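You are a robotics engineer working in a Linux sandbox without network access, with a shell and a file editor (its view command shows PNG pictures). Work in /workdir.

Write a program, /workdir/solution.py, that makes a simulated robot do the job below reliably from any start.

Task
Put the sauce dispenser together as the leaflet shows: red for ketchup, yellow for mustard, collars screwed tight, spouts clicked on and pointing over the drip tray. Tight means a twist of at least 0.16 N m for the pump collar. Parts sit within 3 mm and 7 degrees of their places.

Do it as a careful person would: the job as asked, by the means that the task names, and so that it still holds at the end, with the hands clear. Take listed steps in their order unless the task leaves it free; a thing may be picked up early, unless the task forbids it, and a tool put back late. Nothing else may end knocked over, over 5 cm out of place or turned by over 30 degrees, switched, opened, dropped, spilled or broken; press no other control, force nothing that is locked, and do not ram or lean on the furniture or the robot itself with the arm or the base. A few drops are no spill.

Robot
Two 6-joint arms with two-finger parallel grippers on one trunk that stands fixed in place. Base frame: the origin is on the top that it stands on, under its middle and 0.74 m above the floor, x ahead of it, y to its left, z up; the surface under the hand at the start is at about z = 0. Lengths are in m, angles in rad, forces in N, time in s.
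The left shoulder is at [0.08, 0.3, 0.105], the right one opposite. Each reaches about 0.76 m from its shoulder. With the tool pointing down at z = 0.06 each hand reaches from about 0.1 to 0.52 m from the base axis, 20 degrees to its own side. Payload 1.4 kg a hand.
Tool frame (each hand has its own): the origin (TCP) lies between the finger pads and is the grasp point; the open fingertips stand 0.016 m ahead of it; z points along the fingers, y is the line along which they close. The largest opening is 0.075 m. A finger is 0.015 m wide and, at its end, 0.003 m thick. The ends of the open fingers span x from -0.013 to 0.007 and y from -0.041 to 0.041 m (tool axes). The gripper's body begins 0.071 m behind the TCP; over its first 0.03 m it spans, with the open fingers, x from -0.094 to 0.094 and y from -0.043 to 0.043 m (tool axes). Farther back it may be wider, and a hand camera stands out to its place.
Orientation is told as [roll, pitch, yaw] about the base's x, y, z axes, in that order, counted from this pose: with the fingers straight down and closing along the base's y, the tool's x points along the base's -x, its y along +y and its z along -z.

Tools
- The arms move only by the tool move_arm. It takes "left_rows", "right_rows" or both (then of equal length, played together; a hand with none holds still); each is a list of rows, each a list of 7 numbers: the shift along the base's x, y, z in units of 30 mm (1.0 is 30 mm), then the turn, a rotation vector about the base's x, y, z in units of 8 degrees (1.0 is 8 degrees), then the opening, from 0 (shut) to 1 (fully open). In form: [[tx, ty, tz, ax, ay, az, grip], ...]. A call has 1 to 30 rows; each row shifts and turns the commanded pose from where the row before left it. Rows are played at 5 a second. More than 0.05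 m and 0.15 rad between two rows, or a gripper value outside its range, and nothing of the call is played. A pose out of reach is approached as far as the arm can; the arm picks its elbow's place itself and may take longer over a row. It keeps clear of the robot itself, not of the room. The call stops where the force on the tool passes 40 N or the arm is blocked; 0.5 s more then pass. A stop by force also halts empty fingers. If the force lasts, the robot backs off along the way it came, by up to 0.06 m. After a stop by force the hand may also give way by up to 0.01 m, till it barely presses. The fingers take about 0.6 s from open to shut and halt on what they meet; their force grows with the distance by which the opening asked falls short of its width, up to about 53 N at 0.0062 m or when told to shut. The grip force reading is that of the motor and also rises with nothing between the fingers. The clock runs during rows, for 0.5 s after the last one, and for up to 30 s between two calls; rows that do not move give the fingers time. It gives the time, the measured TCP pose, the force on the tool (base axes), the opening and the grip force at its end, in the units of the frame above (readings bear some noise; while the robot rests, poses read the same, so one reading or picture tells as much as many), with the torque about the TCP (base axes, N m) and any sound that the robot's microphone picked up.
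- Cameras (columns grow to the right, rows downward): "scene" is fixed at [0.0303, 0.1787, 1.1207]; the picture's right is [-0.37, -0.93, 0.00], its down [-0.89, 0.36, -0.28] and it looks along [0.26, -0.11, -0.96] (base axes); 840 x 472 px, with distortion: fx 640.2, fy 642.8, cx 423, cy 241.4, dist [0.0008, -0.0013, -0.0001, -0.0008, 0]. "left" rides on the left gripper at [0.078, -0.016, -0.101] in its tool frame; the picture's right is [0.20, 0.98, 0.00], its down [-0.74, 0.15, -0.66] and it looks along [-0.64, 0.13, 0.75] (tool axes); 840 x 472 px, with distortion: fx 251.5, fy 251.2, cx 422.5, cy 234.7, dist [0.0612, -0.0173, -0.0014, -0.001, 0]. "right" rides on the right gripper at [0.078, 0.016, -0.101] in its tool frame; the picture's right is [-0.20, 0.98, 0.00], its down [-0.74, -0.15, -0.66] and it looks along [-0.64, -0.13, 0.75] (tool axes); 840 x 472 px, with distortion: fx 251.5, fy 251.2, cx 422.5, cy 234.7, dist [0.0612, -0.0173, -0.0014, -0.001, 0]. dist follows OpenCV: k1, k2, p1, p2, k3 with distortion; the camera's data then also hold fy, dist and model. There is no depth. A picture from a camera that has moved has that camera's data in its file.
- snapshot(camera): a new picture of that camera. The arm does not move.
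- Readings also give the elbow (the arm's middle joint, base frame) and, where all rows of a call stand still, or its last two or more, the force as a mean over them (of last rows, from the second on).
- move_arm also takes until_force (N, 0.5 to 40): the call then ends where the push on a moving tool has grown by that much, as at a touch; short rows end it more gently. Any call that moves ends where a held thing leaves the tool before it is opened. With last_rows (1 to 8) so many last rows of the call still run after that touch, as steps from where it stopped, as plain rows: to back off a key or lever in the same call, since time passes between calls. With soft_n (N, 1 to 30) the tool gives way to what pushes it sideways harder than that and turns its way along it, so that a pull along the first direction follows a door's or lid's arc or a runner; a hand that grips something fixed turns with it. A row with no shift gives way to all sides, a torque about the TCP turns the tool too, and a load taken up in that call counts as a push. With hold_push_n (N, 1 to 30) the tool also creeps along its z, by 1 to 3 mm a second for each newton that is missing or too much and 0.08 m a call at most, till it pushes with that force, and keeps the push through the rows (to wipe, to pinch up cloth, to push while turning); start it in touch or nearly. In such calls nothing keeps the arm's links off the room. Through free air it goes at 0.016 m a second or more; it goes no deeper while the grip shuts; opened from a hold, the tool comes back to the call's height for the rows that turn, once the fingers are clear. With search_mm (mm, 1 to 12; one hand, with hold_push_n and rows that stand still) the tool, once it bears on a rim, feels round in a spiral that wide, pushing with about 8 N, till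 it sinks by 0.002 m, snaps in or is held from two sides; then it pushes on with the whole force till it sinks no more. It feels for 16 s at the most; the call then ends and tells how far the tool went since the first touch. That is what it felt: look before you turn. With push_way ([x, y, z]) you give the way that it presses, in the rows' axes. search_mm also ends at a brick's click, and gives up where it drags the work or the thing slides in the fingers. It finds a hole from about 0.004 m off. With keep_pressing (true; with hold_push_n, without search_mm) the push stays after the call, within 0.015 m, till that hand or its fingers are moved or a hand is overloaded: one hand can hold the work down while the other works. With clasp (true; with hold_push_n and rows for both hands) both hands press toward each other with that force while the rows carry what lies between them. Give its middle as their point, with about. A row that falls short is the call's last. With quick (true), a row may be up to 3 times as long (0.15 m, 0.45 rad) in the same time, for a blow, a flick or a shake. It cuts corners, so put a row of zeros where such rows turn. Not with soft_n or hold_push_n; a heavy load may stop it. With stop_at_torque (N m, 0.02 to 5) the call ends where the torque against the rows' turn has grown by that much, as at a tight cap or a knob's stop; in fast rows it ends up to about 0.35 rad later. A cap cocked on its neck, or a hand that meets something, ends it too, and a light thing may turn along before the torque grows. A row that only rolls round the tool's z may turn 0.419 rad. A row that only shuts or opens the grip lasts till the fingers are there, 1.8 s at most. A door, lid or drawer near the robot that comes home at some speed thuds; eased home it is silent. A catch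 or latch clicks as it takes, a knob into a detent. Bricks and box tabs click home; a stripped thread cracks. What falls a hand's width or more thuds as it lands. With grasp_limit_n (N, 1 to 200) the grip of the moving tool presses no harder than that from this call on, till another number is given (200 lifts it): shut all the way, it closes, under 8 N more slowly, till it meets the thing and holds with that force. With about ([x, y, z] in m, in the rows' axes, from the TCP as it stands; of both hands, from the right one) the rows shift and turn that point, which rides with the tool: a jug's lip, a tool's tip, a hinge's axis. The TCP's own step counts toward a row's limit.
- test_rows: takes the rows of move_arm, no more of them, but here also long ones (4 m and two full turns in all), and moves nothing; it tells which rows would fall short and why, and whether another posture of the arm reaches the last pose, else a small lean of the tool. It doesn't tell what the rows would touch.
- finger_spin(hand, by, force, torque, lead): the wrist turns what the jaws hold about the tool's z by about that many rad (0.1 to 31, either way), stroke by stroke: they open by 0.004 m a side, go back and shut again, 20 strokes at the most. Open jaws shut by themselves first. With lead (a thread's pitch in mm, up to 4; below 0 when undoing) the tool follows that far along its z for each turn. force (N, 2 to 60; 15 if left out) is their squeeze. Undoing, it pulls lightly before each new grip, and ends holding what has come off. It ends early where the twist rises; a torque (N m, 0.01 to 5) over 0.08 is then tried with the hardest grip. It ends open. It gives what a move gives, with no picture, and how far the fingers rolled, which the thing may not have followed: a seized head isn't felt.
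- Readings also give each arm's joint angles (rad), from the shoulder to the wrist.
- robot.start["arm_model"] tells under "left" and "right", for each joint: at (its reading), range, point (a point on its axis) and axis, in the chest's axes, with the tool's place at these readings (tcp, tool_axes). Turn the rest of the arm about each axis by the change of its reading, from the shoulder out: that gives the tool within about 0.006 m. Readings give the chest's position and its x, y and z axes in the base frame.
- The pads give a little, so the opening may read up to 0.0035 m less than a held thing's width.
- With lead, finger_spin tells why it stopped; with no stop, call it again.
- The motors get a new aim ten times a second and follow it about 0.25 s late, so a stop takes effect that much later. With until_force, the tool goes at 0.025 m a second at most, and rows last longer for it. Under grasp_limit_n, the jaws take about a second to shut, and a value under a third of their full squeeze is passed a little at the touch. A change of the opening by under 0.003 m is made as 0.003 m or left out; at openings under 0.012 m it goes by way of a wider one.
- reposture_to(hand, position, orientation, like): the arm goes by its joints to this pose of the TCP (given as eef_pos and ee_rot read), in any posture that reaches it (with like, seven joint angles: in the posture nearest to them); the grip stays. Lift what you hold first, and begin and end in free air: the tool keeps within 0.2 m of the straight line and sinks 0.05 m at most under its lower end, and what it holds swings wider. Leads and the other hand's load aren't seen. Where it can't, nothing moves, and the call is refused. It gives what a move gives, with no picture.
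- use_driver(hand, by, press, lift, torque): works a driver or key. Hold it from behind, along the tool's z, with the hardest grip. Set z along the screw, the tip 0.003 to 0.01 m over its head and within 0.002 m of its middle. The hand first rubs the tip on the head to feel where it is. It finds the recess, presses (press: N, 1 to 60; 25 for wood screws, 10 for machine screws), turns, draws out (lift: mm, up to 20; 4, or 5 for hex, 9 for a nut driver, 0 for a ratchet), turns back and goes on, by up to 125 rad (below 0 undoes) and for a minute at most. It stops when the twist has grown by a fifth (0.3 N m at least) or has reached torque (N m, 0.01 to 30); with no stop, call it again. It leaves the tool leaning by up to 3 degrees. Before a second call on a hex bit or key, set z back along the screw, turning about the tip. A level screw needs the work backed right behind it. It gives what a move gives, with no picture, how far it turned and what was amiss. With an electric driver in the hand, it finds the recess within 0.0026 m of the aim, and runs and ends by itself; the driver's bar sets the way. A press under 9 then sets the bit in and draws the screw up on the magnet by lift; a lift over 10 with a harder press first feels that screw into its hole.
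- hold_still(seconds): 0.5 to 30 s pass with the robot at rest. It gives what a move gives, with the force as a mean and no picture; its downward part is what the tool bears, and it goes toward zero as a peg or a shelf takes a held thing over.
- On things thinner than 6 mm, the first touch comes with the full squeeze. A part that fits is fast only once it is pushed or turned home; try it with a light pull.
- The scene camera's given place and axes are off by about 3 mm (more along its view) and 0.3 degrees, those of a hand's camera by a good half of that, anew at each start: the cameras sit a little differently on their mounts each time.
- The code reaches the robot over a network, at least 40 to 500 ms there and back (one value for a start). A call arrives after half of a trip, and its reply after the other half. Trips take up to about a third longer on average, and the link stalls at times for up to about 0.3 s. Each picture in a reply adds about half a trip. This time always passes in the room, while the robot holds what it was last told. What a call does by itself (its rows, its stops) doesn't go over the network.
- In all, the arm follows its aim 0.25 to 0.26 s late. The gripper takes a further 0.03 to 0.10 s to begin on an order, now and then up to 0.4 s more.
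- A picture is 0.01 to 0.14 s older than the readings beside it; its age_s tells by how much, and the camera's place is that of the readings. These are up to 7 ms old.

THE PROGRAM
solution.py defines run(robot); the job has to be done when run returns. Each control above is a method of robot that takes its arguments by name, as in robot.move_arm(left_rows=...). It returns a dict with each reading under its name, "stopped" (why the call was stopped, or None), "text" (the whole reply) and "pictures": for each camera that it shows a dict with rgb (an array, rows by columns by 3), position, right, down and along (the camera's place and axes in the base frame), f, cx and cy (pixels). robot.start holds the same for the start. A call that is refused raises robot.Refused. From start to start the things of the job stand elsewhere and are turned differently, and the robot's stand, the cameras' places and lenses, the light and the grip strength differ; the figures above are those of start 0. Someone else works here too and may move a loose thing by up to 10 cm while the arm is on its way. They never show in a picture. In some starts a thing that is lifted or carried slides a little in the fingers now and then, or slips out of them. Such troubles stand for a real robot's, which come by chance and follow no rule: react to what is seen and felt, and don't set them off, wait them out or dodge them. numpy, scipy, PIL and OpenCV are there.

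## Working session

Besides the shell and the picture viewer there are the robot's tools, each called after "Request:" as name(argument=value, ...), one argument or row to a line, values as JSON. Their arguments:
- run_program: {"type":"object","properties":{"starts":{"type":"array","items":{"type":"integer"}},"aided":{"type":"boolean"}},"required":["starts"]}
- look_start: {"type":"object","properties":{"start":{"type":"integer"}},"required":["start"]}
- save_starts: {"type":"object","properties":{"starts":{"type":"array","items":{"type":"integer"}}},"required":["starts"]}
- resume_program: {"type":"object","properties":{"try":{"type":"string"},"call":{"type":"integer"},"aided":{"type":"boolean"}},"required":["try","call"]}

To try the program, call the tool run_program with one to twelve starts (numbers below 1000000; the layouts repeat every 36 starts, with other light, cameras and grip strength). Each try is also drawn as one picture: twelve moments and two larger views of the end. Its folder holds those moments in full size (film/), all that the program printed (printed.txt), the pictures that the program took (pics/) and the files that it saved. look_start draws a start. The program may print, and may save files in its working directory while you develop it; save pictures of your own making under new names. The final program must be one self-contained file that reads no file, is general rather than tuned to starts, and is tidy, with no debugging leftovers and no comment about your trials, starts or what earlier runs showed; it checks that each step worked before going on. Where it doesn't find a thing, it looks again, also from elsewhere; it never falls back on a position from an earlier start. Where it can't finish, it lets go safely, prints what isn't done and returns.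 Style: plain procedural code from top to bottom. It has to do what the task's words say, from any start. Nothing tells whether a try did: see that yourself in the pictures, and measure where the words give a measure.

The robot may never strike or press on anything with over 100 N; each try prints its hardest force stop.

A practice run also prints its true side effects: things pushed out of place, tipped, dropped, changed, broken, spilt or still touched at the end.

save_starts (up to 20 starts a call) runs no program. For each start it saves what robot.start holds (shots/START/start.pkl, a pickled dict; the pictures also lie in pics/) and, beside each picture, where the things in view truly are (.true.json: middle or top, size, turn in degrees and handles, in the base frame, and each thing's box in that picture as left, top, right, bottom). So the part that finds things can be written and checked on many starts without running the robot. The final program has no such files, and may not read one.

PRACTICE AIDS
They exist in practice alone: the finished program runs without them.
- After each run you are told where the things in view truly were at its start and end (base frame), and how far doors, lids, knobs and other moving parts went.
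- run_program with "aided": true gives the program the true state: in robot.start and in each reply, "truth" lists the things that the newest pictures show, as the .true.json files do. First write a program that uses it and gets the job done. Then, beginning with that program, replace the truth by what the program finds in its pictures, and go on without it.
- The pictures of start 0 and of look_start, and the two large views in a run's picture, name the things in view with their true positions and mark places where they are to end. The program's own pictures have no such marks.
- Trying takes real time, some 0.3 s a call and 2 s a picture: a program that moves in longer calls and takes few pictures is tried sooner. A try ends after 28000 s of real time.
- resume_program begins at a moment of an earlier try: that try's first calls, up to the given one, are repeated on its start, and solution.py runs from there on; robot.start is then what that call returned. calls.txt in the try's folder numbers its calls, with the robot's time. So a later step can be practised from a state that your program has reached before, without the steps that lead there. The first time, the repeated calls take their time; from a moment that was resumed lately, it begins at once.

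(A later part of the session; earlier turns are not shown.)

```bash
cd /workdir && ls && wc -l src/* && cat src/a_head.py src/b_shapes.py
```

```text
an.py
ba.py
ba2.py
ba3.py
build.py
cal1.pkl
cal2.pkl
cal3.pkl
cal4.pkl
calib.py
crop.py
dev.py
errm.py
exp.py
exp1.py
exp_old.py
hx.py
hx2.py
jl.py
lg.py
maps.py
mont.py
off.py
old
pics
pl.py
runs
shots
show.py
solution.py
src
start0
t.py
t1.py
tr.py
v
   72 src/a_head.py
  150 src/b_shapes.py
  111 src/c_arm.py
  150 src/d_motion.py
  174 src/e_sight.py
  105 src/f_plan.py
  129 src/g_find.py
  128 src/h_calib.py
   83 src/i_grasp.py
 1102 total
"""Assembles the sauce dispenser in the leaflet's order.

Poses are 4x4 matrices in a frame whose z = 0 is the table top. The scene camera maps
the table, the hand cameras calibrate the arms on that map, and every part is then
picked, lined up over its place by sight, fitted and checked.
"""
from itertools import combinations
from types import SimpleNamespace

import cv2
import numpy as np
from scipy.spatial.transform import Rotation

MM, DEG = 0.001, np.pi / 180
SIDE, OTHER = {"left": 1.0, "right": -1.0}, {"left": "right", "right": "left"}
S = SimpleNamespace()  # all that the program knows about the robot and the table


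# ---------------------------------------------------------------- geometry

def shift(x=0.0, y=0.0, z=0.0):
    T = np.tile(np.eye(4), np.broadcast(x, y, z).shape + (1, 1))
    T[..., 0, 3], T[..., 1, 3], T[..., 2, 3] = x, y, z
    return T


def turn(axis, angle):
    i, j = {"x": (1, 2), "y": (2, 0), "z": (0, 1)}[axis]
    T = np.tile(np.eye(4), np.shape(angle) + (1, 1))
    T[..., i, i] = T[..., j, j] = np.cos(angle)
    T[..., j, i], T[..., i, j] = np.sin(angle), -np.sin(angle)
    return T


def pose(place, axes):
    T = shift(*place)
    T[:3, :3] = axes
    return T


def apply(T, points):
    return points @ np.swapaxes(T[..., :3, :3], -1, -2) + (T[..., None, :3, 3] if T.ndim > 2 else T[:3, 3])


def nudged(T, step):
    """T shifted by step[:3] and turned about its own origin by step[3:], in the outer axes."""
    return pose(T[:3, 3] + step[:3], cv2.Rodrigues(np.array(step[3:], float))[0] @ T[:3, :3])


def difference(T, origin):
    """The step that nudges origin to T."""
    return np.r_[T[:3, 3] - origin[:3, 3], Rotation.from_matrix(T[:3, :3] @ origin[:3, :3].T).as_rotvec()]


def axes_along(direction):
    z = direction / norm(direction)
    x = np.cross([0, 1, 0] if abs(z[1]) < 0.9 else [1, 0, 0], z)
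    x /= norm(x)
    return np.array([x, np.cross(z, x), z]).T


def heading(T):
    return np.arctan2(T[1, 0], T[0, 0])


def leaning(T):
    return np.arccos(np.clip(T[2, 2], -1, 1))


inv, norm = np.linalg.inv, np.linalg.norm
DOWN = turn("y", np.pi)


# ---------------------------------------------------------------- the parts' shapes (mm)

def solid(form, T, size):
    return SimpleNamespace(form=form, T=T, back=inv(T), size=np.array(size, float) * MM)


def cylinder(radius, z0, z1, x=0, y=0, top=None):
    return solid("cylinder", shift(x * MM, y * MM, z0 * MM), [radius, top or radius, z1 - z0])


def tube(radius, a, b):
    along = np.subtract(b, a)
    return solid("cylinder", pose(np.multiply(a, MM), axes_along(along)), [radius, radius, norm(along)])


def box(low, high):
    return solid("box", shift(*np.add(low, high) / 2 * MM), np.subtract(high, low) / 2)


def ring(radius, z, x=0, y=0):
    return solid("ring", shift(x * MM, y * MM, z * MM), [radius])


SHAPES = {
    "dispenser": [box([-115, -18.4, 0], [115, 81.6, 90]), box([-99, -81.3, 0], [99, -18.4, 9])]
    + [s for x in (-60, 60) for s in (cylinder(24, 90, 104, x, 31.6), ring(18.4, 104, x, 31.6))],
    "tray": [box([-93.6, -23.6, 19.2], [93.6, 23.6, 21.6]), box([-92, -22, 0.7], [92, 22, 19.2])],
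    "barrel": [cylinder(18, 2.3, 75), cylinder(23, 75, 79), cylinder(18, 79, 97), ring(13.9, 97),
               cylinder(15.8, 0, 2.3, top=18)],
    "ball": [solid("sphere", shift(z=9.5 * MM), [9.5])],
    "spring": [cylinder(12.8, 0.3, 39.7)],
    "plunger": [cylinder(10.8, 0, 2.3, top=13), cylinder(13, 2.3, 16), cylinder(6.5, 16, 78), cylinder(6.5, 78, 80, top=4.7)],
    "collar": [cylinder(29, 0, 18.7), cylinder(29, 18.7, 23, top=23.7), cylinder(23.7, 23, 40), ring(7.4, 40)],
    "spout": [cylinder(17, 0, 26), cylinder(17, 26, 30, top=14), tube(4.2, [0, 0, 19.5], [0, -73, 19.5]),
              tube(4.2, [0, -73, 19.5], [0, -81, 9.3])],
    "rest": [box([-50, -20, 0], [50, 20, 14])],
}
LABELS = {"red": box([-105, -18.7, 50], [-15, -18.4, 75]), "yellow": box([15, -18.7, 50], [105, -18.4, 75])}
SHAPES["dispenser"] += LABELS.values()
NECKS = {"red": shift(-60 * MM, 31.6 * MM), "yellow": shift(60 * MM, 31.6 * MM)}

ANGLES = (np.arange(48) + 0.5) * 2 * np.pi / 48
CIRCLE = np.c_[np.cos(ANGLES), np.sin(ANGLES), 0 * ANGLES]
CORNERS = np.array([[x, y, z] for x in (-1, 1) for y in (-1, 1) for z in (-1, 1)], float)


def corners(s):
    """Points whose convex hull is the solid."""
    if s.form == "box":
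        return apply(s.T, CORNERS * s.size)
    if s.form == "sphere":
        return apply(s.T, np.vstack([CIRCLE[::3] * np.cos(a) + [0, 0, np.sin(a)] for a in np.arange(-3, 4) / 2]) * s.size)
    if s.form == "ring":
        return apply(s.T, CIRCLE[::2] * s.size)
    return apply(s.T, np.vstack([CIRCLE[::2] * s.size[0], CIRCLE[::2] * s.size[1] + [0, 0, s.size[2]]]))


HULLS = {kind: [corners(s) for s in shape if s.form != "ring"] for kind, shape in SHAPES.items()}
POINTS = {kind: np.vstack(hulls) for kind, hulls in HULLS.items()}
MIDDLE = {kind: (points.min(0) + points.max(0)) / 2 for kind, points in POINTS.items()}
RADIUS = {kind: norm(points - MIDDLE[kind], axis=1).max() for kind, points in POINTS.items()}


def distance_to(kind, points):
    """Signed distance of points (in the part's frame) from the part."""
    nearest = np.full(points.shape[:-1], np.inf)
    for s in SHAPES[kind]:
        if s.form == "ring":
            continue
        p = apply(s.back, points)
        if s.form == "box":
            d = abs(p) - s.size
        elif s.form == "sphere":
            d = norm(p, axis=-1, keepdims=True) - s.size
        else:
            d = np.stack([norm(p[..., :2], axis=-1) - s.size[:2].max(), abs(p[..., 2] - s.size[2] / 2) - s.size[2] / 2], -1)
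        nearest = np.minimum(nearest, norm(np.maximum(d, 0), axis=-1) + np.minimum(d.max(-1), 0))
    return nearest


def hides(kind, points, eye):
    """Which points the part hides from the eye (all in the part's frame)."""
    hidden = np.zeros(len(points), bool)
    for s in SHAPES[kind]:
        if s.form == "ring":
            continue
        p = apply(s.back, points)
        ray = apply(s.back, eye) - p + 1e-12
        enter, leave = np.zeros(len(p)), np.ones(len(p))
        slabs = []
        if s.form == "box":
            slabs = [(k, 2e-5 - s.size[k], s.size[k] - 2e-5) for k in range(3)]
        else:
            n = 3 if s.form == "sphere" else 2
            a, b = (ray[:, :n] ** 2).sum(1), (p[:, :n] * ray[:, :n]).sum(1)
            root = np.sqrt(np.maximum(b * b - a * ((p[:, :n] ** 2).sum(1) - (s.size[:2].min() - 2e-4) ** 2), 0))
            enter, leave = np.maximum(enter, (-b - root) / a), np.minimum(leave, (root - b) / a)
            if n == 2:
                slabs = [(2, 2e-5, s.size[2] - 2e-5)]
        for k, low, high in slabs:
            t0, t1 = (low - p[:, k]) / ray[:, k], (high - p[:, k]) / ray[:, k]
            enter, leave = np.maximum(enter, np.minimum(t0, t1)), np.minimum(leave, np.maximum(t0, t1))
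        hidden |= leave > enter + 1e-6
    return hidden


def mirrored_horizon(eye):
    """On a mirror ball of radius 1: the border of the part that doesn't show the table."""
    normals = eye / norm(eye) + CIRCLE
    return normals / norm(normals, axis=1, keepdims=True)


def outline(kind, eye):
    """The part's edges and silhouette as seen from the eye: points, and steps to their neighbours."""
    points, steps = [], []
    for s in SHAPES[kind]:
        e = apply(s.back, eye)
        rings, lines = [], []
        if s.form == "ring":
            rings = [CIRCLE * s.size]
        elif s.form == "sphere":
            rings = [mirrored_horizon(e) * s.size]
        elif s.form == "box":
            lines = [(a * s.size, b * s.size) for a in CORNERS for b in CORNERS if (b >= a).all() and (b - a).sum() == 2]
        else:
            rings = [CIRCLE * s.size[0], CIRCLE * s.size[1] + [0, 0, s.size[2]]]
            for side in (-1, 1):
                a = np.arctan2(e[1], e[0]) + side * np.arccos(min(1, s.size[0] / (norm(e[:2]) + 1e-9)))
                out = np.array([np.cos(a), np.sin(a), 0])
                lines.append((out * s.size[0], out * s.size[1] + [0, 0, s.size[2]]))
        for r in rings:
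            points.append(apply(s.T, r))
            steps.append((np.roll(r, -1, 0) - np.roll(r, 1, 0)) / 2 @ s.T[:3, :3].T)
        for a, b in lines:
            n = min(int(norm(b - a) / (2.5 * MM)), 40)
            if n:
                points.append(apply(s.T, a + (b - a) * (np.arange(n)[:, None] + 0.5) / n))
                steps.append(np.tile(s.T[:3, :3] @ (b - a) / n, (n, 1)))
    return np.vstack(points), np.vstack(steps)


def new_thing(kind, colour, T):
    """state is loose, held or fitted; neck tells where a fitted part sits."""
    return SimpleNamespace(kind=kind, colour=colour, T=T, state="loose", neck=None)


def middle_of(thing):
    return apply(thing.T, MIDDLE[thing.kind])
```

```bash
cd /workdir && cat src/c_arm.py src/d_motion.py
```

```text
# ---------------------------------------------------------------- the arms

# Joints: base, shoulder, elbow, wrist pitch, wrist yaw, roll.
SHOULDER, UPPER_ARM, FOREARM, FOREARM_BEND, WRIST = shift(0.02, 0, 0.1053), 0.264, 0.2522, 0.2405, 0.0742
TCP_ON_WRIST = shift(0.0445, 0, 0.166)
JOINT_LOW = np.array([-2.58, -1.535, 0.3, -1.535, -1.535, -2.059])
JOINT_HIGH = np.array([2.58, 2.059, 3.05, 1.535, 1.535, 2.059])
FRICTION = np.array([6.5, 22, 17, 22, 15, 11]) * 1e-3  # how far a moving joint trails its command
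DROOP = np.array([0, -4, 1, -1, 0, 0]) * 1e-3  # where the command lies when friction bears nothing
KICK = np.array([14, 40, 31, 39, 30, 24]) * 1e-3  # the short pulse that just frees a joint
JUMP = np.array([3, 3.5, 4, 2.5, 2, 2.5]) * 1e-3  # how unevenly it then moves
STIFFNESS = np.array([80, 80, 80, 10, 10, 10.0])
SAG = np.array([0.4, 0.4, 0.7]) * DEG
FULL_OPENING = 0.075
# Calibration of an arm: joint offsets, shift of its base, shift and turn of its camera.
ARM_DOUBT = np.r_[np.array([0.5, 0.5, 0.5, 3, 3, 3]) * DEG, [15 * MM] * 3, [1.5 * MM] * 3, [0.2 * DEG] * 3]


def base_of(hand):
    return np.array([0.06, 0.3 * SIDE[hand], 0.0])


def links(hand, q):
    """Frames at the shoulder, the elbow, the wrist's pitch joint, its middle, and the tool."""
    shoulder = shift(*base_of(hand)) @ turn("z", q[..., 0]) @ SHOULDER @ turn("y", q[..., 1])
    elbow = shoulder @ shift(z=UPPER_ARM) @ turn("y", q[..., 2] - FOREARM_BEND)
    pitch = elbow @ shift(z=FOREARM) @ turn("y", q[..., 3] + FOREARM_BEND)
    wrist = pitch @ shift(z=WRIST)
    return shoulder, elbow, pitch, wrist, wrist @ turn("x", -q[..., 4]) @ turn("z", -q[..., 5]) @ TCP_ON_WRIST


def solve_joints(hand, T):
    """Inverse of links(); NaN where the pose is out of reach."""
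    w = (T @ inv(TCP_ON_WRIST))[..., :3, 3] - base_of(hand)
    swing = np.arctan2(w[..., 1], w[..., 0])
    local = turn("z", -swing) @ T
    pitch = np.arctan2(local[..., 0, 2], local[..., 2, 2]) % (2 * np.pi)
    x = np.hypot(w[..., 0], w[..., 1]) - SHOULDER[0, 3] - WRIST * np.sin(pitch)
    z = w[..., 2] - SHOULDER[2, 3] - WRIST * np.cos(pitch)
    cosine = (x * x + z * z - UPPER_ARM ** 2 - FOREARM ** 2) / (2 * UPPER_ARM * FOREARM)
    bend = np.arccos(np.where(abs(cosine) < 1, cosine, np.nan))
    lift = np.arctan2(x, z) - np.arctan2(FOREARM * np.sin(bend), UPPER_ARM + FOREARM * np.cos(bend))
    return np.stack([swing, lift, bend + FOREARM_BEND, pitch - lift - bend - FOREARM_BEND,
                     np.arcsin(np.clip(local[..., 1, 2], -1, 1)), -np.arctan2(local[..., 1, 0], local[..., 1, 1])], -1)


def joint_room(q):
    return np.nan_to_num(np.minimum(q - JOINT_LOW, JOINT_HIGH - q).min(-1), nan=-1.0)


def joint_error(q, calibration):
    """True joint angles less the read ones."""
    lever = np.sin(np.cumsum(q[..., 1:4], -1) - [0, FOREARM_BEND, 0])
    error = np.zeros(q.shape) + calibration[:6]
    error[..., 1:4] += SAG * lever @ np.array([[0.6, 0, 0], [0.4, 1, 0], [0, 0, 1]])
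    return error


def true_links(hand, q, calibration=None):
    calibration = S.calibration[hand] if calibration is None else calibration
    base = S.slack[hand] @ shift(*calibration[6:9])
    return [base @ T for T in links(hand, q + joint_error(q, calibration))]


def tool_at(hand, q):
    return true_links(hand, q)[-1]


def joints_for(hand, T):
    """The joint readings at which the tool truly stands at T."""
    calibration = S.calibration[hand]
    q = solve_joints(hand, shift(*-calibration[6:9]) @ inv(S.slack[hand]) @ T)
    return q - joint_error(q - joint_error(q, calibration), calibration)


def camera_at(hand, q, calibration):
    return true_links(hand, q, calibration)[-1] @ nudged(S.mount[hand], calibration[9:])


def jacobian(hand, point):
    """How a point that rides on the tool shifts and turns with each joint."""
    frames = tool_at(hand, S.q[hand] + np.vstack([np.zeros(6), np.eye(6) * 1e-5])) @ shift(*point)
    return np.array([difference(T, frames[0]) for T in frames[1:]]).T / 1e-5


# Balls (x, y, z, radius in mm) that fill the robot. A finger's y counts from its pad.
FINGER_BALLS = np.array([[2, 1, 12, 4], [2, 1, 3, 5], [-7, 1, 2, 5], [1, 2, -12, 7], [-14, 2, -12, 7],
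                         [-2, 5, -28, 10], [-20, 5, -28, 10], [-5, 10, -45, 13], [-28, 10, -45, 13],
                         [-7, 12, -60, 14], [-30, 12, -60, 14], [-55, 12, -62, 14]]) * MM
BODY_BALLS = np.array([[x, y, -80, 18] for x in (-10, -44, -78) for y in (-28, 0, 28)]
                      + [[-44.5, 0, z, 34] for z in (-112, -140, -170)]
                      + [[84, -17, -107, 17], [52, -12, -114, 11], [25, -8, -120, 11], [0, -4, -125, 11]]) * MM
LINK_BALLS = [np.array(balls) * MM for balls in (
    [[0, 0, -50, 48], [0, 0, 0, 50], [0, 0, 60, 42], [0, 0, 115, 38], [0, 0, 170, 42], [0, 0, 220, 52]],
    [[0, 0, 0, 54], [-40, 0, 40, 45], [-45, 0, 90, 38], [-32, 0, 140, 36], [-18, 0, 190, 38]],
    [[0, 0, 0, 46]], [[-55, 0, -5, 42]])]
ARM_BALL_COUNT = sum(len(balls) for balls in LINK_BALLS)
TRUNK_BALLS = np.array([[0, 0, 15, 52]] + [[0, 0, z, 42 if z < 120 else 30] for z in range(60, 900, 30)]) * MM


def hand_balls(hand, opening):
    finger = FINGER_BALLS + [0, opening / 2, 0, 0]
    return np.vstack([finger, finger * [1, -1, 1, 1], BODY_BALLS * [1, SIDE[hand], 1, 1]])


def arm_balls(hand, q, on_tool):
    groups = LINK_BALLS + [on_tool]
    centres = [apply(T, balls[:, :3]) for T, balls in zip(true_links(hand, q), groups)]
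    return np.concatenate(centres, -2), np.concatenate([balls[:, 3] for balls in groups])


# ---------------------------------------------------------------- moving

def read_pose(reply, hand):
    axes = Rotation.from_euler("xyz", reply[hand + "_ee_rot"]).as_matrix()
    return pose(reply[hand + "_eef_pos"], axes) @ DOWN


def take_readings(reply):
    S.reply = reply
    S.snaps += "snap" in reply["text"] or "click" in reply["text"]
    for hand in SIDE:
        S.q[hand] = solve_joints(hand, read_pose(reply, hand))
        S.opening[hand] = reply[hand + "_opening"]
        if S.held[hand]:
            S.held[hand].T = tool_now(hand) @ S.held[hand].in_hand


def begin(robot):
    S.robot, S.snaps, S.things, S.scene_error = robot, 0, [], np.zeros(6)
    S.room = np.ones(MAP_SIZE, np.float32)
    S.q, S.opening, S.held, S.synced = {}, {}, dict.fromkeys(SIDE), dict.fromkeys(SIDE, False)
    S.grip = dict.fromkeys(SIDE, 1.0)
    S.kick = {hand: np.array([KICK, KICK]) for hand in SIDE}
    S.calibration = {hand: np.zeros(15) for hand in SIDE}
    S.slack = {hand: np.eye(4) for hand in SIDE}  # what the last picture showed of an arm's remaining error
    take_readings(robot.start)
    S.home, S.command = dict(S.q), dict(S.q)
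    S.mount = {hand: inv(read_pose(robot.start, hand)) @ camera_pose(robot.start["pictures"][hand]) for hand in SIDE}


def tool_now(hand):
    return tool_at(hand, S.q[hand])


def rows_through(hand, commands):
    """Rows of move_arm that take the commanded joint angles through the given ones."""
    rows, before = [], S.command[hand]
    for q in np.clip(commands, JOINT_LOW + 0.004, JOINT_HIGH - 0.004):
        for count in range(1, 200):
            poses = links(hand, np.linspace(before, q, count + 1))[-1]
            shifts = np.diff(poses[:, :3, 3], axis=0)
            turns = Rotation.from_matrix(poses[1:, :3, :3] @ np.swapaxes(poses[:-1, :3, :3], 1, 2)).as_rotvec()
            if norm(shifts, axis=1).max() < 0.048 and norm(turns, axis=1).max() < 0.145:
                break
        rows += np.c_[shifts / 0.03, turns / (8 * DEG), [S.grip[hand]] * count].tolist()
        before = q
    S.command[hand] = before
    return rows


def send(hand, commands, **options):
    """Plays joint commands. False if the call was cut short; the command is then no longer known."""
    rows = rows_through(hand, commands)
    for k in range(0, len(rows), 30):
        take_readings(S.robot.move_arm(**{hand + "_rows": rows[k:k + 30]}, **options))
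        if S.reply["stopped"] or (abs(S.q[hand] - S.command[hand]) > 0.35).any():
            S.command[hand], S.synced[hand] = S.q[hand].copy(), False
            return False
    return True


def resync(hand):
    """In free air: commands the pose that the hand has, so that the command is known again."""
    q = np.clip(S.q[hand], JOINT_LOW + 0.05, JOINT_HIGH - 0.05)
    T = links(hand, q)[-1]
    angles = Rotation.from_matrix((T @ inv(DOWN))[:3, :3]).as_euler("xyz")
    try:
        take_readings(S.robot.reposture_to(hand=hand, position=T[:3, 3].tolist(), orientation=angles.tolist(),
                                           like=S.reply[hand + "_joint angles"]))
    except S.robot.Refused:
        return
    S.command[hand], S.synced[hand] = q, True


def follow(hand, path, push=0.0):
    """Moves along a path of joint readings, each command leading its joint by the friction.

    The last command lies where friction holds the joints best. push is added to all commands.
    """
    before, lead, commands = S.q[hand], np.zeros(6), []
    for q in path:
        moving = abs(q - before) > 2.5e-3
        lead = np.where(moving, np.sign(q - before) * FRICTION, lead)
        before = np.where(moving, q, before)
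        commands.append(q + lead)
    return send(hand, np.array(commands + [commands[-1], path[-1]]) + DROOP + push)


def line_to(hand, goal, step=12 * MM):
    """Joint readings along the straight line to the goal, or None if it leaves the arm's reach."""
    start = tool_now(hand)
    whole = difference(goal, start)
    count = int(max(norm(whole[:3]) / step, norm(whole[3:]) / (6 * step))) + 1
    path = joints_for(hand, np.array([nudged(start, whole * min(k / (count - 0.6), 1)) for k in range(1, count + 1)]))
    return path if joint_room(path).min() > -0.03 else None


def glide(hand, goal, step=12 * MM):
    path = line_to(hand, goal, step)
    return path is not None and follow(hand, path)


def pulse(hand, steps):
    """Jogs joints by small steps: a short command past their stiction, then back to rest."""
    start, way = S.q[hand], np.sign(steps)
    which = (way > 0).astype(int), np.arange(6)
    rest = start + DROOP + steps
    send(hand, [rest + way * S.kick[hand][which], rest])
    short = (start + steps - S.q[hand]) * way
    S.kick[hand][which] = np.clip(S.kick[hand][which] + np.clip(0.8 * short, -4e-3, 4e-3), 0.6 * KICK, 1.6 * KICK)


JOINT_SETS = [list(joints) for n in (1, 2, 3, 4) for joints in combinations(range(6), n)]


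def trim(hand, goal, point, weights):
    """Brings a point of the tool nearer to where the goal pose has it, by the joints that do so most surely.

    weights (6x6) says how much each part of the error matters.
    """
    J = weights @ jacobian(hand, point)
    wanted = weights @ difference(goal @ shift(*point), tool_now(hand) @ shift(*point))
    options = []
    for joints in JOINT_SETS:
        steps = np.zeros(6)
        steps[joints] = np.linalg.lstsq(J[:, joints], wanted, rcond=None)[0]
        scatter = norm(J, axis=0) * (steps != 0) * (JUMP + 0.2 * abs(steps))
        options.append((norm(J @ steps - wanted) ** 2 + 0.5 * scatter @ scatter, steps))
    steps = min(options, key=lambda option: option[0])[1]
    pulse(hand, steps * min(1, 0.03 / abs(steps).max()))


def settle(hand, goal, within=1.5 * MM, tries=6):
    """Brings the tool to the goal by its readings. True if it gets that close."""
    weights = np.diag([1, 1, 1, 0.03, 0.03, 0.03])
    for attempt in range(tries + 1):
        miss = norm(weights @ difference(goal, tool_now(hand)))
        if miss < within or attempt == tries:
            return miss < within
        if miss > 9 * MM:
            glide(hand, goal)
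        else:
            trim(hand, goal, np.zeros(3), weights)


def set_grip(hand, opening, force=200):
    S.grip[hand] = float(np.clip(opening / FULL_OPENING, 0, 1))
    take_readings(S.robot.move_arm(**{hand + "_rows": [[0.0] * 6 + [S.grip[hand]]] * 2}, grasp_limit_n=force))
```

```bash
cd /workdir && cat src/e_sight.py src/f_plan.py
```

```text
# ---------------------------------------------------------------- pictures

FINGER_HULLS = [np.array(points) * MM for points in (
    [[7, 0, 16], [7, 3, 16], [-4, 0, 15], [-4, 3, 15], [8, 0, -15], [8, 7, -15], [-22, 0, -15], [-22, 7, -15]],
    [[8, 0, -15], [8, 7, -15], [-22, 0, -15], [-22, 7, -15], [8, 25, -53], [8, 26, -70], [8, 0, -70], [-55, 0, -70],
     [-55, 26, -70]])]
BODY_HULL = corners(box([-94, -48, -110], [8, 48, -63]))


def camera_pose(picture):
    axes = np.array([picture["right"], picture["down"], picture["along"]]).T
    return pose(picture["position"], Rotation.from_matrix(axes).as_matrix())


def project(view, points):
    p = (points - view.T[:3, 3]) @ view.T[:3, :3]
    xy = p[..., :2] / np.maximum(p[..., 2:], 1e-3)
    x, y = xy[..., 0], xy[..., 1]
    k1, k2, p1, p2, k3 = view.dist
    r2 = np.minimum(x * x + y * y, 4.2)
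    scale = 1 + r2 * (k1 + r2 * (k2 + r2 * k3))
    bent = np.stack([x * scale + 2 * p1 * x * y + p2 * (r2 + 2 * x * x),
                     y * scale + p1 * (r2 + 2 * y * y) + 2 * p2 * x * y], -1)
    return np.clip(bent * view.f + view.centre, -3000, 3000)


def at_pixels(image, pixels, outside=0):
    x, y = np.round(pixels[..., 0]).astype(int), np.round(pixels[..., 1]).astype(int)
    inside = (x >= 2) & (y >= 2) & (x < image.shape[1] - 2) & (y < image.shape[0] - 2)
    return np.where(inside, image[y * inside, x * inside], outside)


def paint(mask, pixels):
    cv2.fillConvexPoly(mask, cv2.convexHull(np.round(pixels * 16).astype(np.int32)), 1, shift=4)


def robot_mask(view):
    """The pixels that the robot may cover."""
    mask = np.zeros(view.image.shape[:2], np.uint8)
    groups = [(TRUNK_BALLS[:, :3], TRUNK_BALLS[:, 3])]
    for hand in SIDE:
        centres, radii = arm_balls(hand, S.q[hand], hand_balls(hand, S.opening[hand]))
        if hand == view.camera:
            tool = view.T @ inv(nudged(S.mount[hand], S.calibration[hand][9:]))
            fingers = [(hull + [0, S.opening[hand] / 2, 0]) * [1, s, 1] for hull in FINGER_HULLS for s in (-1, 1)]
            for hull in fingers + [BODY_HULL]:
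                paint(mask, project(view, apply(tool, hull)))
            centres, radii = centres[:6], radii[:6]
        else:
            radii = radii + 6 * MM
        groups.append((centres, radii))
        plate = base_of(hand) + CORNERS * [0.04, 0.105, 0.002]
        if ((plate - view.T[:3, 3]) @ view.T[:3, 2]).min() > 0.02:
            paint(mask, project(view, plate))
    for centres, radii in groups:
        for centre, radius in zip(centres - view.T[:3, 3], radii):
            if centre @ view.T[:3, 2] > 1.2 * radius:
                rim = CIRCLE[::3] @ axes_along(centre).T * radius / np.sqrt(1 - (radius / norm(centre)) ** 2)
                paint(mask, project(view, view.T[:3, 3] + centre + rim))
    return cv2.dilate(mask, np.ones((3, 3) if view.camera == "scene" else (7, 7))) > 0


def view_of(camera, picture):
    view = SimpleNamespace(camera=camera, image=cv2.GaussianBlur(picture["rgb"].astype(np.float32), (0, 0), 0.6),
                           f=np.array([picture["f"], picture.get("fy", picture["f"])]),
                           centre=np.array([picture["cx"], picture["cy"]]), dist=picture.get("dist", np.zeros(5)),
                           given=camera_pose(picture), tones=None)
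    if camera == "scene":
        view.T = nudged(view.given, S.scene_error)
    else:
        view.q = S.q[camera] = solve_joints(camera, view.given @ inv(S.mount[camera]))
        view.T = camera_at(camera, view.q, S.calibration[camera])
        if S.held[camera]:
            S.held[camera].T = tool_now(camera) @ S.held[camera].in_hand
    view.robot = robot_mask(view)
    view.n = D.n  #DEV
    return view


def look(camera):
    return view_of(camera, S.robot.snapshot(camera=camera)["pictures"][camera])


# ---------------------------------------------------------------- fitting shapes to edges

SHINY = ("ball", "spring")  # only the outermost edges of these can be trusted


def in_the_way(view, points, but):
    """Which points other things hide."""
    eye, hidden = view.T[:3, 3], np.zeros(len(points), bool)
    rays = (points - eye) / norm(points - eye, axis=1, keepdims=True)
    for thing in S.things:
        near = norm(np.cross(rays, middle_of(thing) - eye), axis=1) < RADIUS[thing.kind]
        if thing is not but and near.any():
            back = inv(thing.T)
            hidden[near] |= hides(thing.kind, apply(back, points[near]), apply(back, eye))
    return hidden


def edge_offsets(view, pixels, normals, reach, outermost):
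    """Along each normal: the distance to the likeliest edge in the picture, and its strength."""
    pitch = 0.5 if reach <= 6 else 1.0
    along = np.arange(-reach - 1, reach + 1.01, pitch)
    profile = 0
    for side in (-1, 0, 1):
        grid = ((pixels + side * normals[:, ::-1] * [1, -1])[:, None] + along[:, None] * normals[:, None]).astype(np.float32)
        profile = profile + cv2.remap(view.image, grid, None, cv2.INTER_LINEAR, borderMode=cv2.BORDER_REPLICATE) / 3
    slope = norm(profile[:, 2:] - profile[:, :-2], axis=2) / (2 * pitch)
    before, here, after, along = slope[:, :-2], slope[:, 1:-1], slope[:, 2:], along[2:-2]
    merit = ((here >= before) & (here > after)) * np.sqrt(here)
    merit = np.minimum(merit, 3) * np.exp(along / 2 / reach) if outermost else merit * np.exp(-(along / reach) ** 2)
    best = np.arange(len(pixels)), merit.argmax(1)
    a, b, c = before[best], here[best], after[best]
    return along[best[1]] + pitch * np.clip(0.5 * (a - c) / np.minimum(a - 2 * b + c, -1e-6), -0.5, 0.5), b * (merit[best] > 0)


def edge_terms(view, thing, pivot, reach):
    """For the thing's visible edges: how they move as it shifts and turns about the pivot, and where the picture has them."""
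    eye = apply(inv(thing.T), view.T[:3, 3])
    local, steps = outline(thing.kind, eye)
    points = apply(thing.T, local)
    pixels = project(view, points)
    seen = ~at_pixels(view.robot, pixels, True)
    if seen.sum() < 8:
        return None
    tangents = (project(view, points + 0.1 * steps @ thing.T[:3, :3].T) - pixels) * 10
    length = norm(tangents, axis=1) + 1e-9
    normals = tangents[:, ::-1] * [1, -1] / length[:, None]
    normals *= np.sign(((pixels - pixels.mean(0)) * normals).sum(1, keepdims=True))
    if thing.kind in ("tray",) + SHINY:
        seen &= (pixels @ normals.T).max(0) - (pixels * normals).sum(1) < 1.5
    seen[seen] = ~hides(thing.kind, local[seen], eye)
    seen[seen] = ~in_the_way(view, points[seen], thing)
    if seen.sum() < 8:
        return None
    points, pixels, normals = points[seen], pixels[seen], normals[seen]
    pull = np.stack([((project(view, points + 1e-5 * e) - pixels) * normals).sum(1) / 1e-5 for e in np.eye(3)], 1)
    offsets, strength = edge_offsets(view, pixels, normals, reach, thing.kind in SHINY)
    return SimpleNamespace(J=np.c_[pull, np.cross(points - pivot, pull)], offsets=offsets, strength=strength,
                           points=points, pixels=pixels, normals=normals, spacing=np.minimum(length[seen] / 3, 1))


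def confirmed(found):
    """The share of the expected edges that the picture shows."""
    return sum(t.spacing @ ((abs(t.offsets) < 0.9) & (t.strength > 2.5)) for t in found) / (1 + sum(t.spacing.sum() for t in found))


def robust(terms, residuals, reach):
    return terms.spacing * np.minimum(terms.strength / 8, 1) ** 2 / 0.6 ** 2 / (1 + (residuals / (0.35 * reach)) ** 2) ** 2


def refine(view, things, frame, doubt, start=np.zeros(6), reaches=(5, 3, 2, 2)):
    """The motion that lays the things, moved as one, over the picture's edges.

    doubt is the spread of its shift (mm) and turn (degrees) in the frame's axes, about the
    frame's origin. Also gives the share of the expected edges that the picture then confirms.
    """
    axes = np.kron(np.eye(2), frame[:3, :3])
    belief = axes @ np.diag(np.multiply(doubt, [MM] * 3 + [DEG] * 3) ** -2) @ axes.T
    moved, x, match = SimpleNamespace(**vars(view)), np.array(start), 0.0
    for reach in reaches:
        moved.T = frame @ inv(nudged(frame, x)) @ view.T
        found = [terms for terms in (edge_terms(moved, thing, frame[:3, 3], reach) for thing in things) if terms]
        if not found:
            break
        terms = SimpleNamespace(**{name: np.concatenate([getattr(t, name) for t in found]) for name in vars(found[0])})
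        step = np.zeros(6)
        for _ in range(4):
            weighted = terms.J.T * robust(terms, terms.offsets - terms.J @ step, reach)
            step = np.linalg.solve(weighted @ terms.J + belief, weighted @ terms.offsets - belief @ x)
        x, match = x + step, confirmed([terms])
    return nudged(frame, x) @ inv(frame), match


# ---------------------------------------------------------------- keeping clear

CELL, MAP_CORNER, MAP_SIZE = 0.01, np.array([-0.5, -1.2]), (170, 240)
FOREIGN_HEIGHT = 0.29  # how high anything that is no part of the job is taken to be
SURFACE_BALLS = {kind: np.insert(outline(kind, np.array([1, 0.3, 0.5]))[0][::5], 3, 2 * MM, axis=1) for kind in SHAPES}


def on_map(layer, points):
    cell = np.clip(np.round((points[..., :2] - MAP_CORNER) / CELL).astype(int), 0, np.subtract(MAP_SIZE, 1))
    return layer[cell[..., 0], cell[..., 1]]


def gap_to_things(centres, radii, skip=None):
    """For each ball, the gap to the nearest thing on the table; gaps over 6 cm aren't told apart."""
    radii = np.broadcast_to(radii, centres.shape[:-1])
    gap = np.maximum(on_map(S.room, centres), centres[..., 2] - FOREIGN_HEIGHT) - radii
    for thing in S.things:
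        near = norm(centres - middle_of(thing), axis=-1) < RADIUS[thing.kind] + radii + 0.06
        if thing is not skip and thing.state != "held" and near.any():
            gap[near] = np.minimum(gap[near], distance_to(thing.kind, apply(inv(thing.T), centres[near])) - radii[near])
    return np.minimum(gap, 0.06)


def gap_between(centres, radii, others, other_radii):
    squares = (centres ** 2).sum(-1)[..., None] - 2 * centres @ np.swapaxes(others, -1, -2) + (others ** 2).sum(-1)[..., None, :]
    return (np.sqrt(np.maximum(squares, 0)) - radii[:, None] - other_radii).min((-1, -2))


def clearance(hand, q, opening, skip=None, other_arm=False, load=True):
    """For each row of joint readings, the least gap between the arm (with what it holds) and all else."""
    on_tool, held = hand_balls(hand, opening), S.held[hand]
    on_tool[2 * len(FINGER_BALLS):, 3] += 3 * MM
    if held and load:
        on_tool = np.vstack([on_tool, np.c_[apply(held.in_hand, SURFACE_BALLS[held.kind][:, :3]), SURFACE_BALLS[held.kind][:, 3]]])
    centres, radii = arm_balls(hand, q, on_tool)
    gap = gap_between(centres[:, ARM_BALL_COUNT:], radii[ARM_BALL_COUNT:], centres[:, :6], radii[:6])
    centres, radii = centres[:, 2:], radii[2:]
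    gap = np.minimum(gap, gap_between(centres, radii, TRUNK_BALLS[:, :3], TRUNK_BALLS[:, 3] + 8 * MM))
    if other_arm:
        other = OTHER[hand]
        gap = np.minimum(gap, gap_between(centres, radii + 15 * MM, *arm_balls(other, S.q[other], hand_balls(other, FULL_OPENING))))
    return np.minimum(gap, np.minimum(centres[..., 2] - radii + 2 * MM, gap_to_things(centres, radii, skip)).min(1))


def leg(a, b):
    return np.linspace(a, b, int(abs((b - a) * [1.5, 1.5, 1, 0.7, 0.6, 0.4]).max() / 0.04) + 2)


def find_path(hand, goal):
    """Joint readings that lead to the goal through free air, or None."""
    start = S.q[hand]
    ends = np.array([start, goal])
    places, gaps = tool_at(hand, ends)[:, :3, 3], clearance(hand, ends, S.opening[hand], other_arm=True)
    lifts = np.array([[0, 0, 0, 0], [0, -0.15, 0, 0], [0, -0.2, 0.15, 0], [0, -0.35, 0, 0], [0, -0.45, 0.35, 0], [0, -0.6, 0, 0],
                      [0, 0, -0.3, 0], [0, -0.2, -0.4, 0], [0, -0.8, 0.4, 0], [0, -1, 0.3, 0], [0, -1.3, 0.6, 0]])
    outs, ins = (np.clip(np.vstack([q + np.pad(lifts, ((0, 0), (0, 2))), np.r_[q[0], TUCKED[1:]]]), np.minimum(JOINT_LOW + 0.05, q),
                         np.maximum(JOINT_HIGH - 0.05, q)) for q in ends)
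    pairs = sorted(((a, b) for a in outs for b in ins), key=lambda p: norm(p[0] - start) + norm(p[1] - p[0]) + norm(goal - p[1]))
    for margin in (30 * MM, 15 * MM):
        checked = {}

        def free(a, b):
            key = a.tobytes() + b.tobytes()
            if key not in checked:
                path = leg(a, b)
                away = norm(tool_at(hand, path)[:, None, :3, 3] - places, axis=2)
                needed = np.minimum(margin, (gaps - 3 * MM + away * margin / 0.12).min(1))
                checked[key] = (clearance(hand, path, S.opening[hand], other_arm=True) >= needed).all()
            return checked[key]

        for a, b in pairs:
            if free(start, a) and free(b, goal) and free(a, b):
                return [a, b, goal]
    return None


def travel(hand, goal):
    """Takes the arm to the given joint readings, round what is in the way."""
    if not S.synced[hand]:
        resync(hand)
    corners_of_path = find_path(hand, goal)
    if corners_of_path is None:
        return False
    path, before = [], S.q[hand]
    for q in corners_of_path:
        if norm(q - before) > 1e-6:
            path += [before + (q - before) * share for share in (0.06, 0.94, 1)]
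            before = q
    return not path or follow(hand, path)


TUCKED = np.array([0, -0.75, 1.75, 1.2, 0, 0])


def park(hand, swings=(0.9, 0.5, 1.3, 0, -0.4)):
    """Folds the arm up, out of the other one's and the scene camera's way."""
    for swing in swings:
        goal = TUCKED + [swing * SIDE[hand], 0, 0, 0, 0, 0]
        if abs(S.q[hand] - goal).max() < 0.1:
            return True
        if clearance(hand, goal[None], S.opening[hand], other_arm=True)[0] > 30 * MM and travel(hand, goal):
            return True
    return False
```

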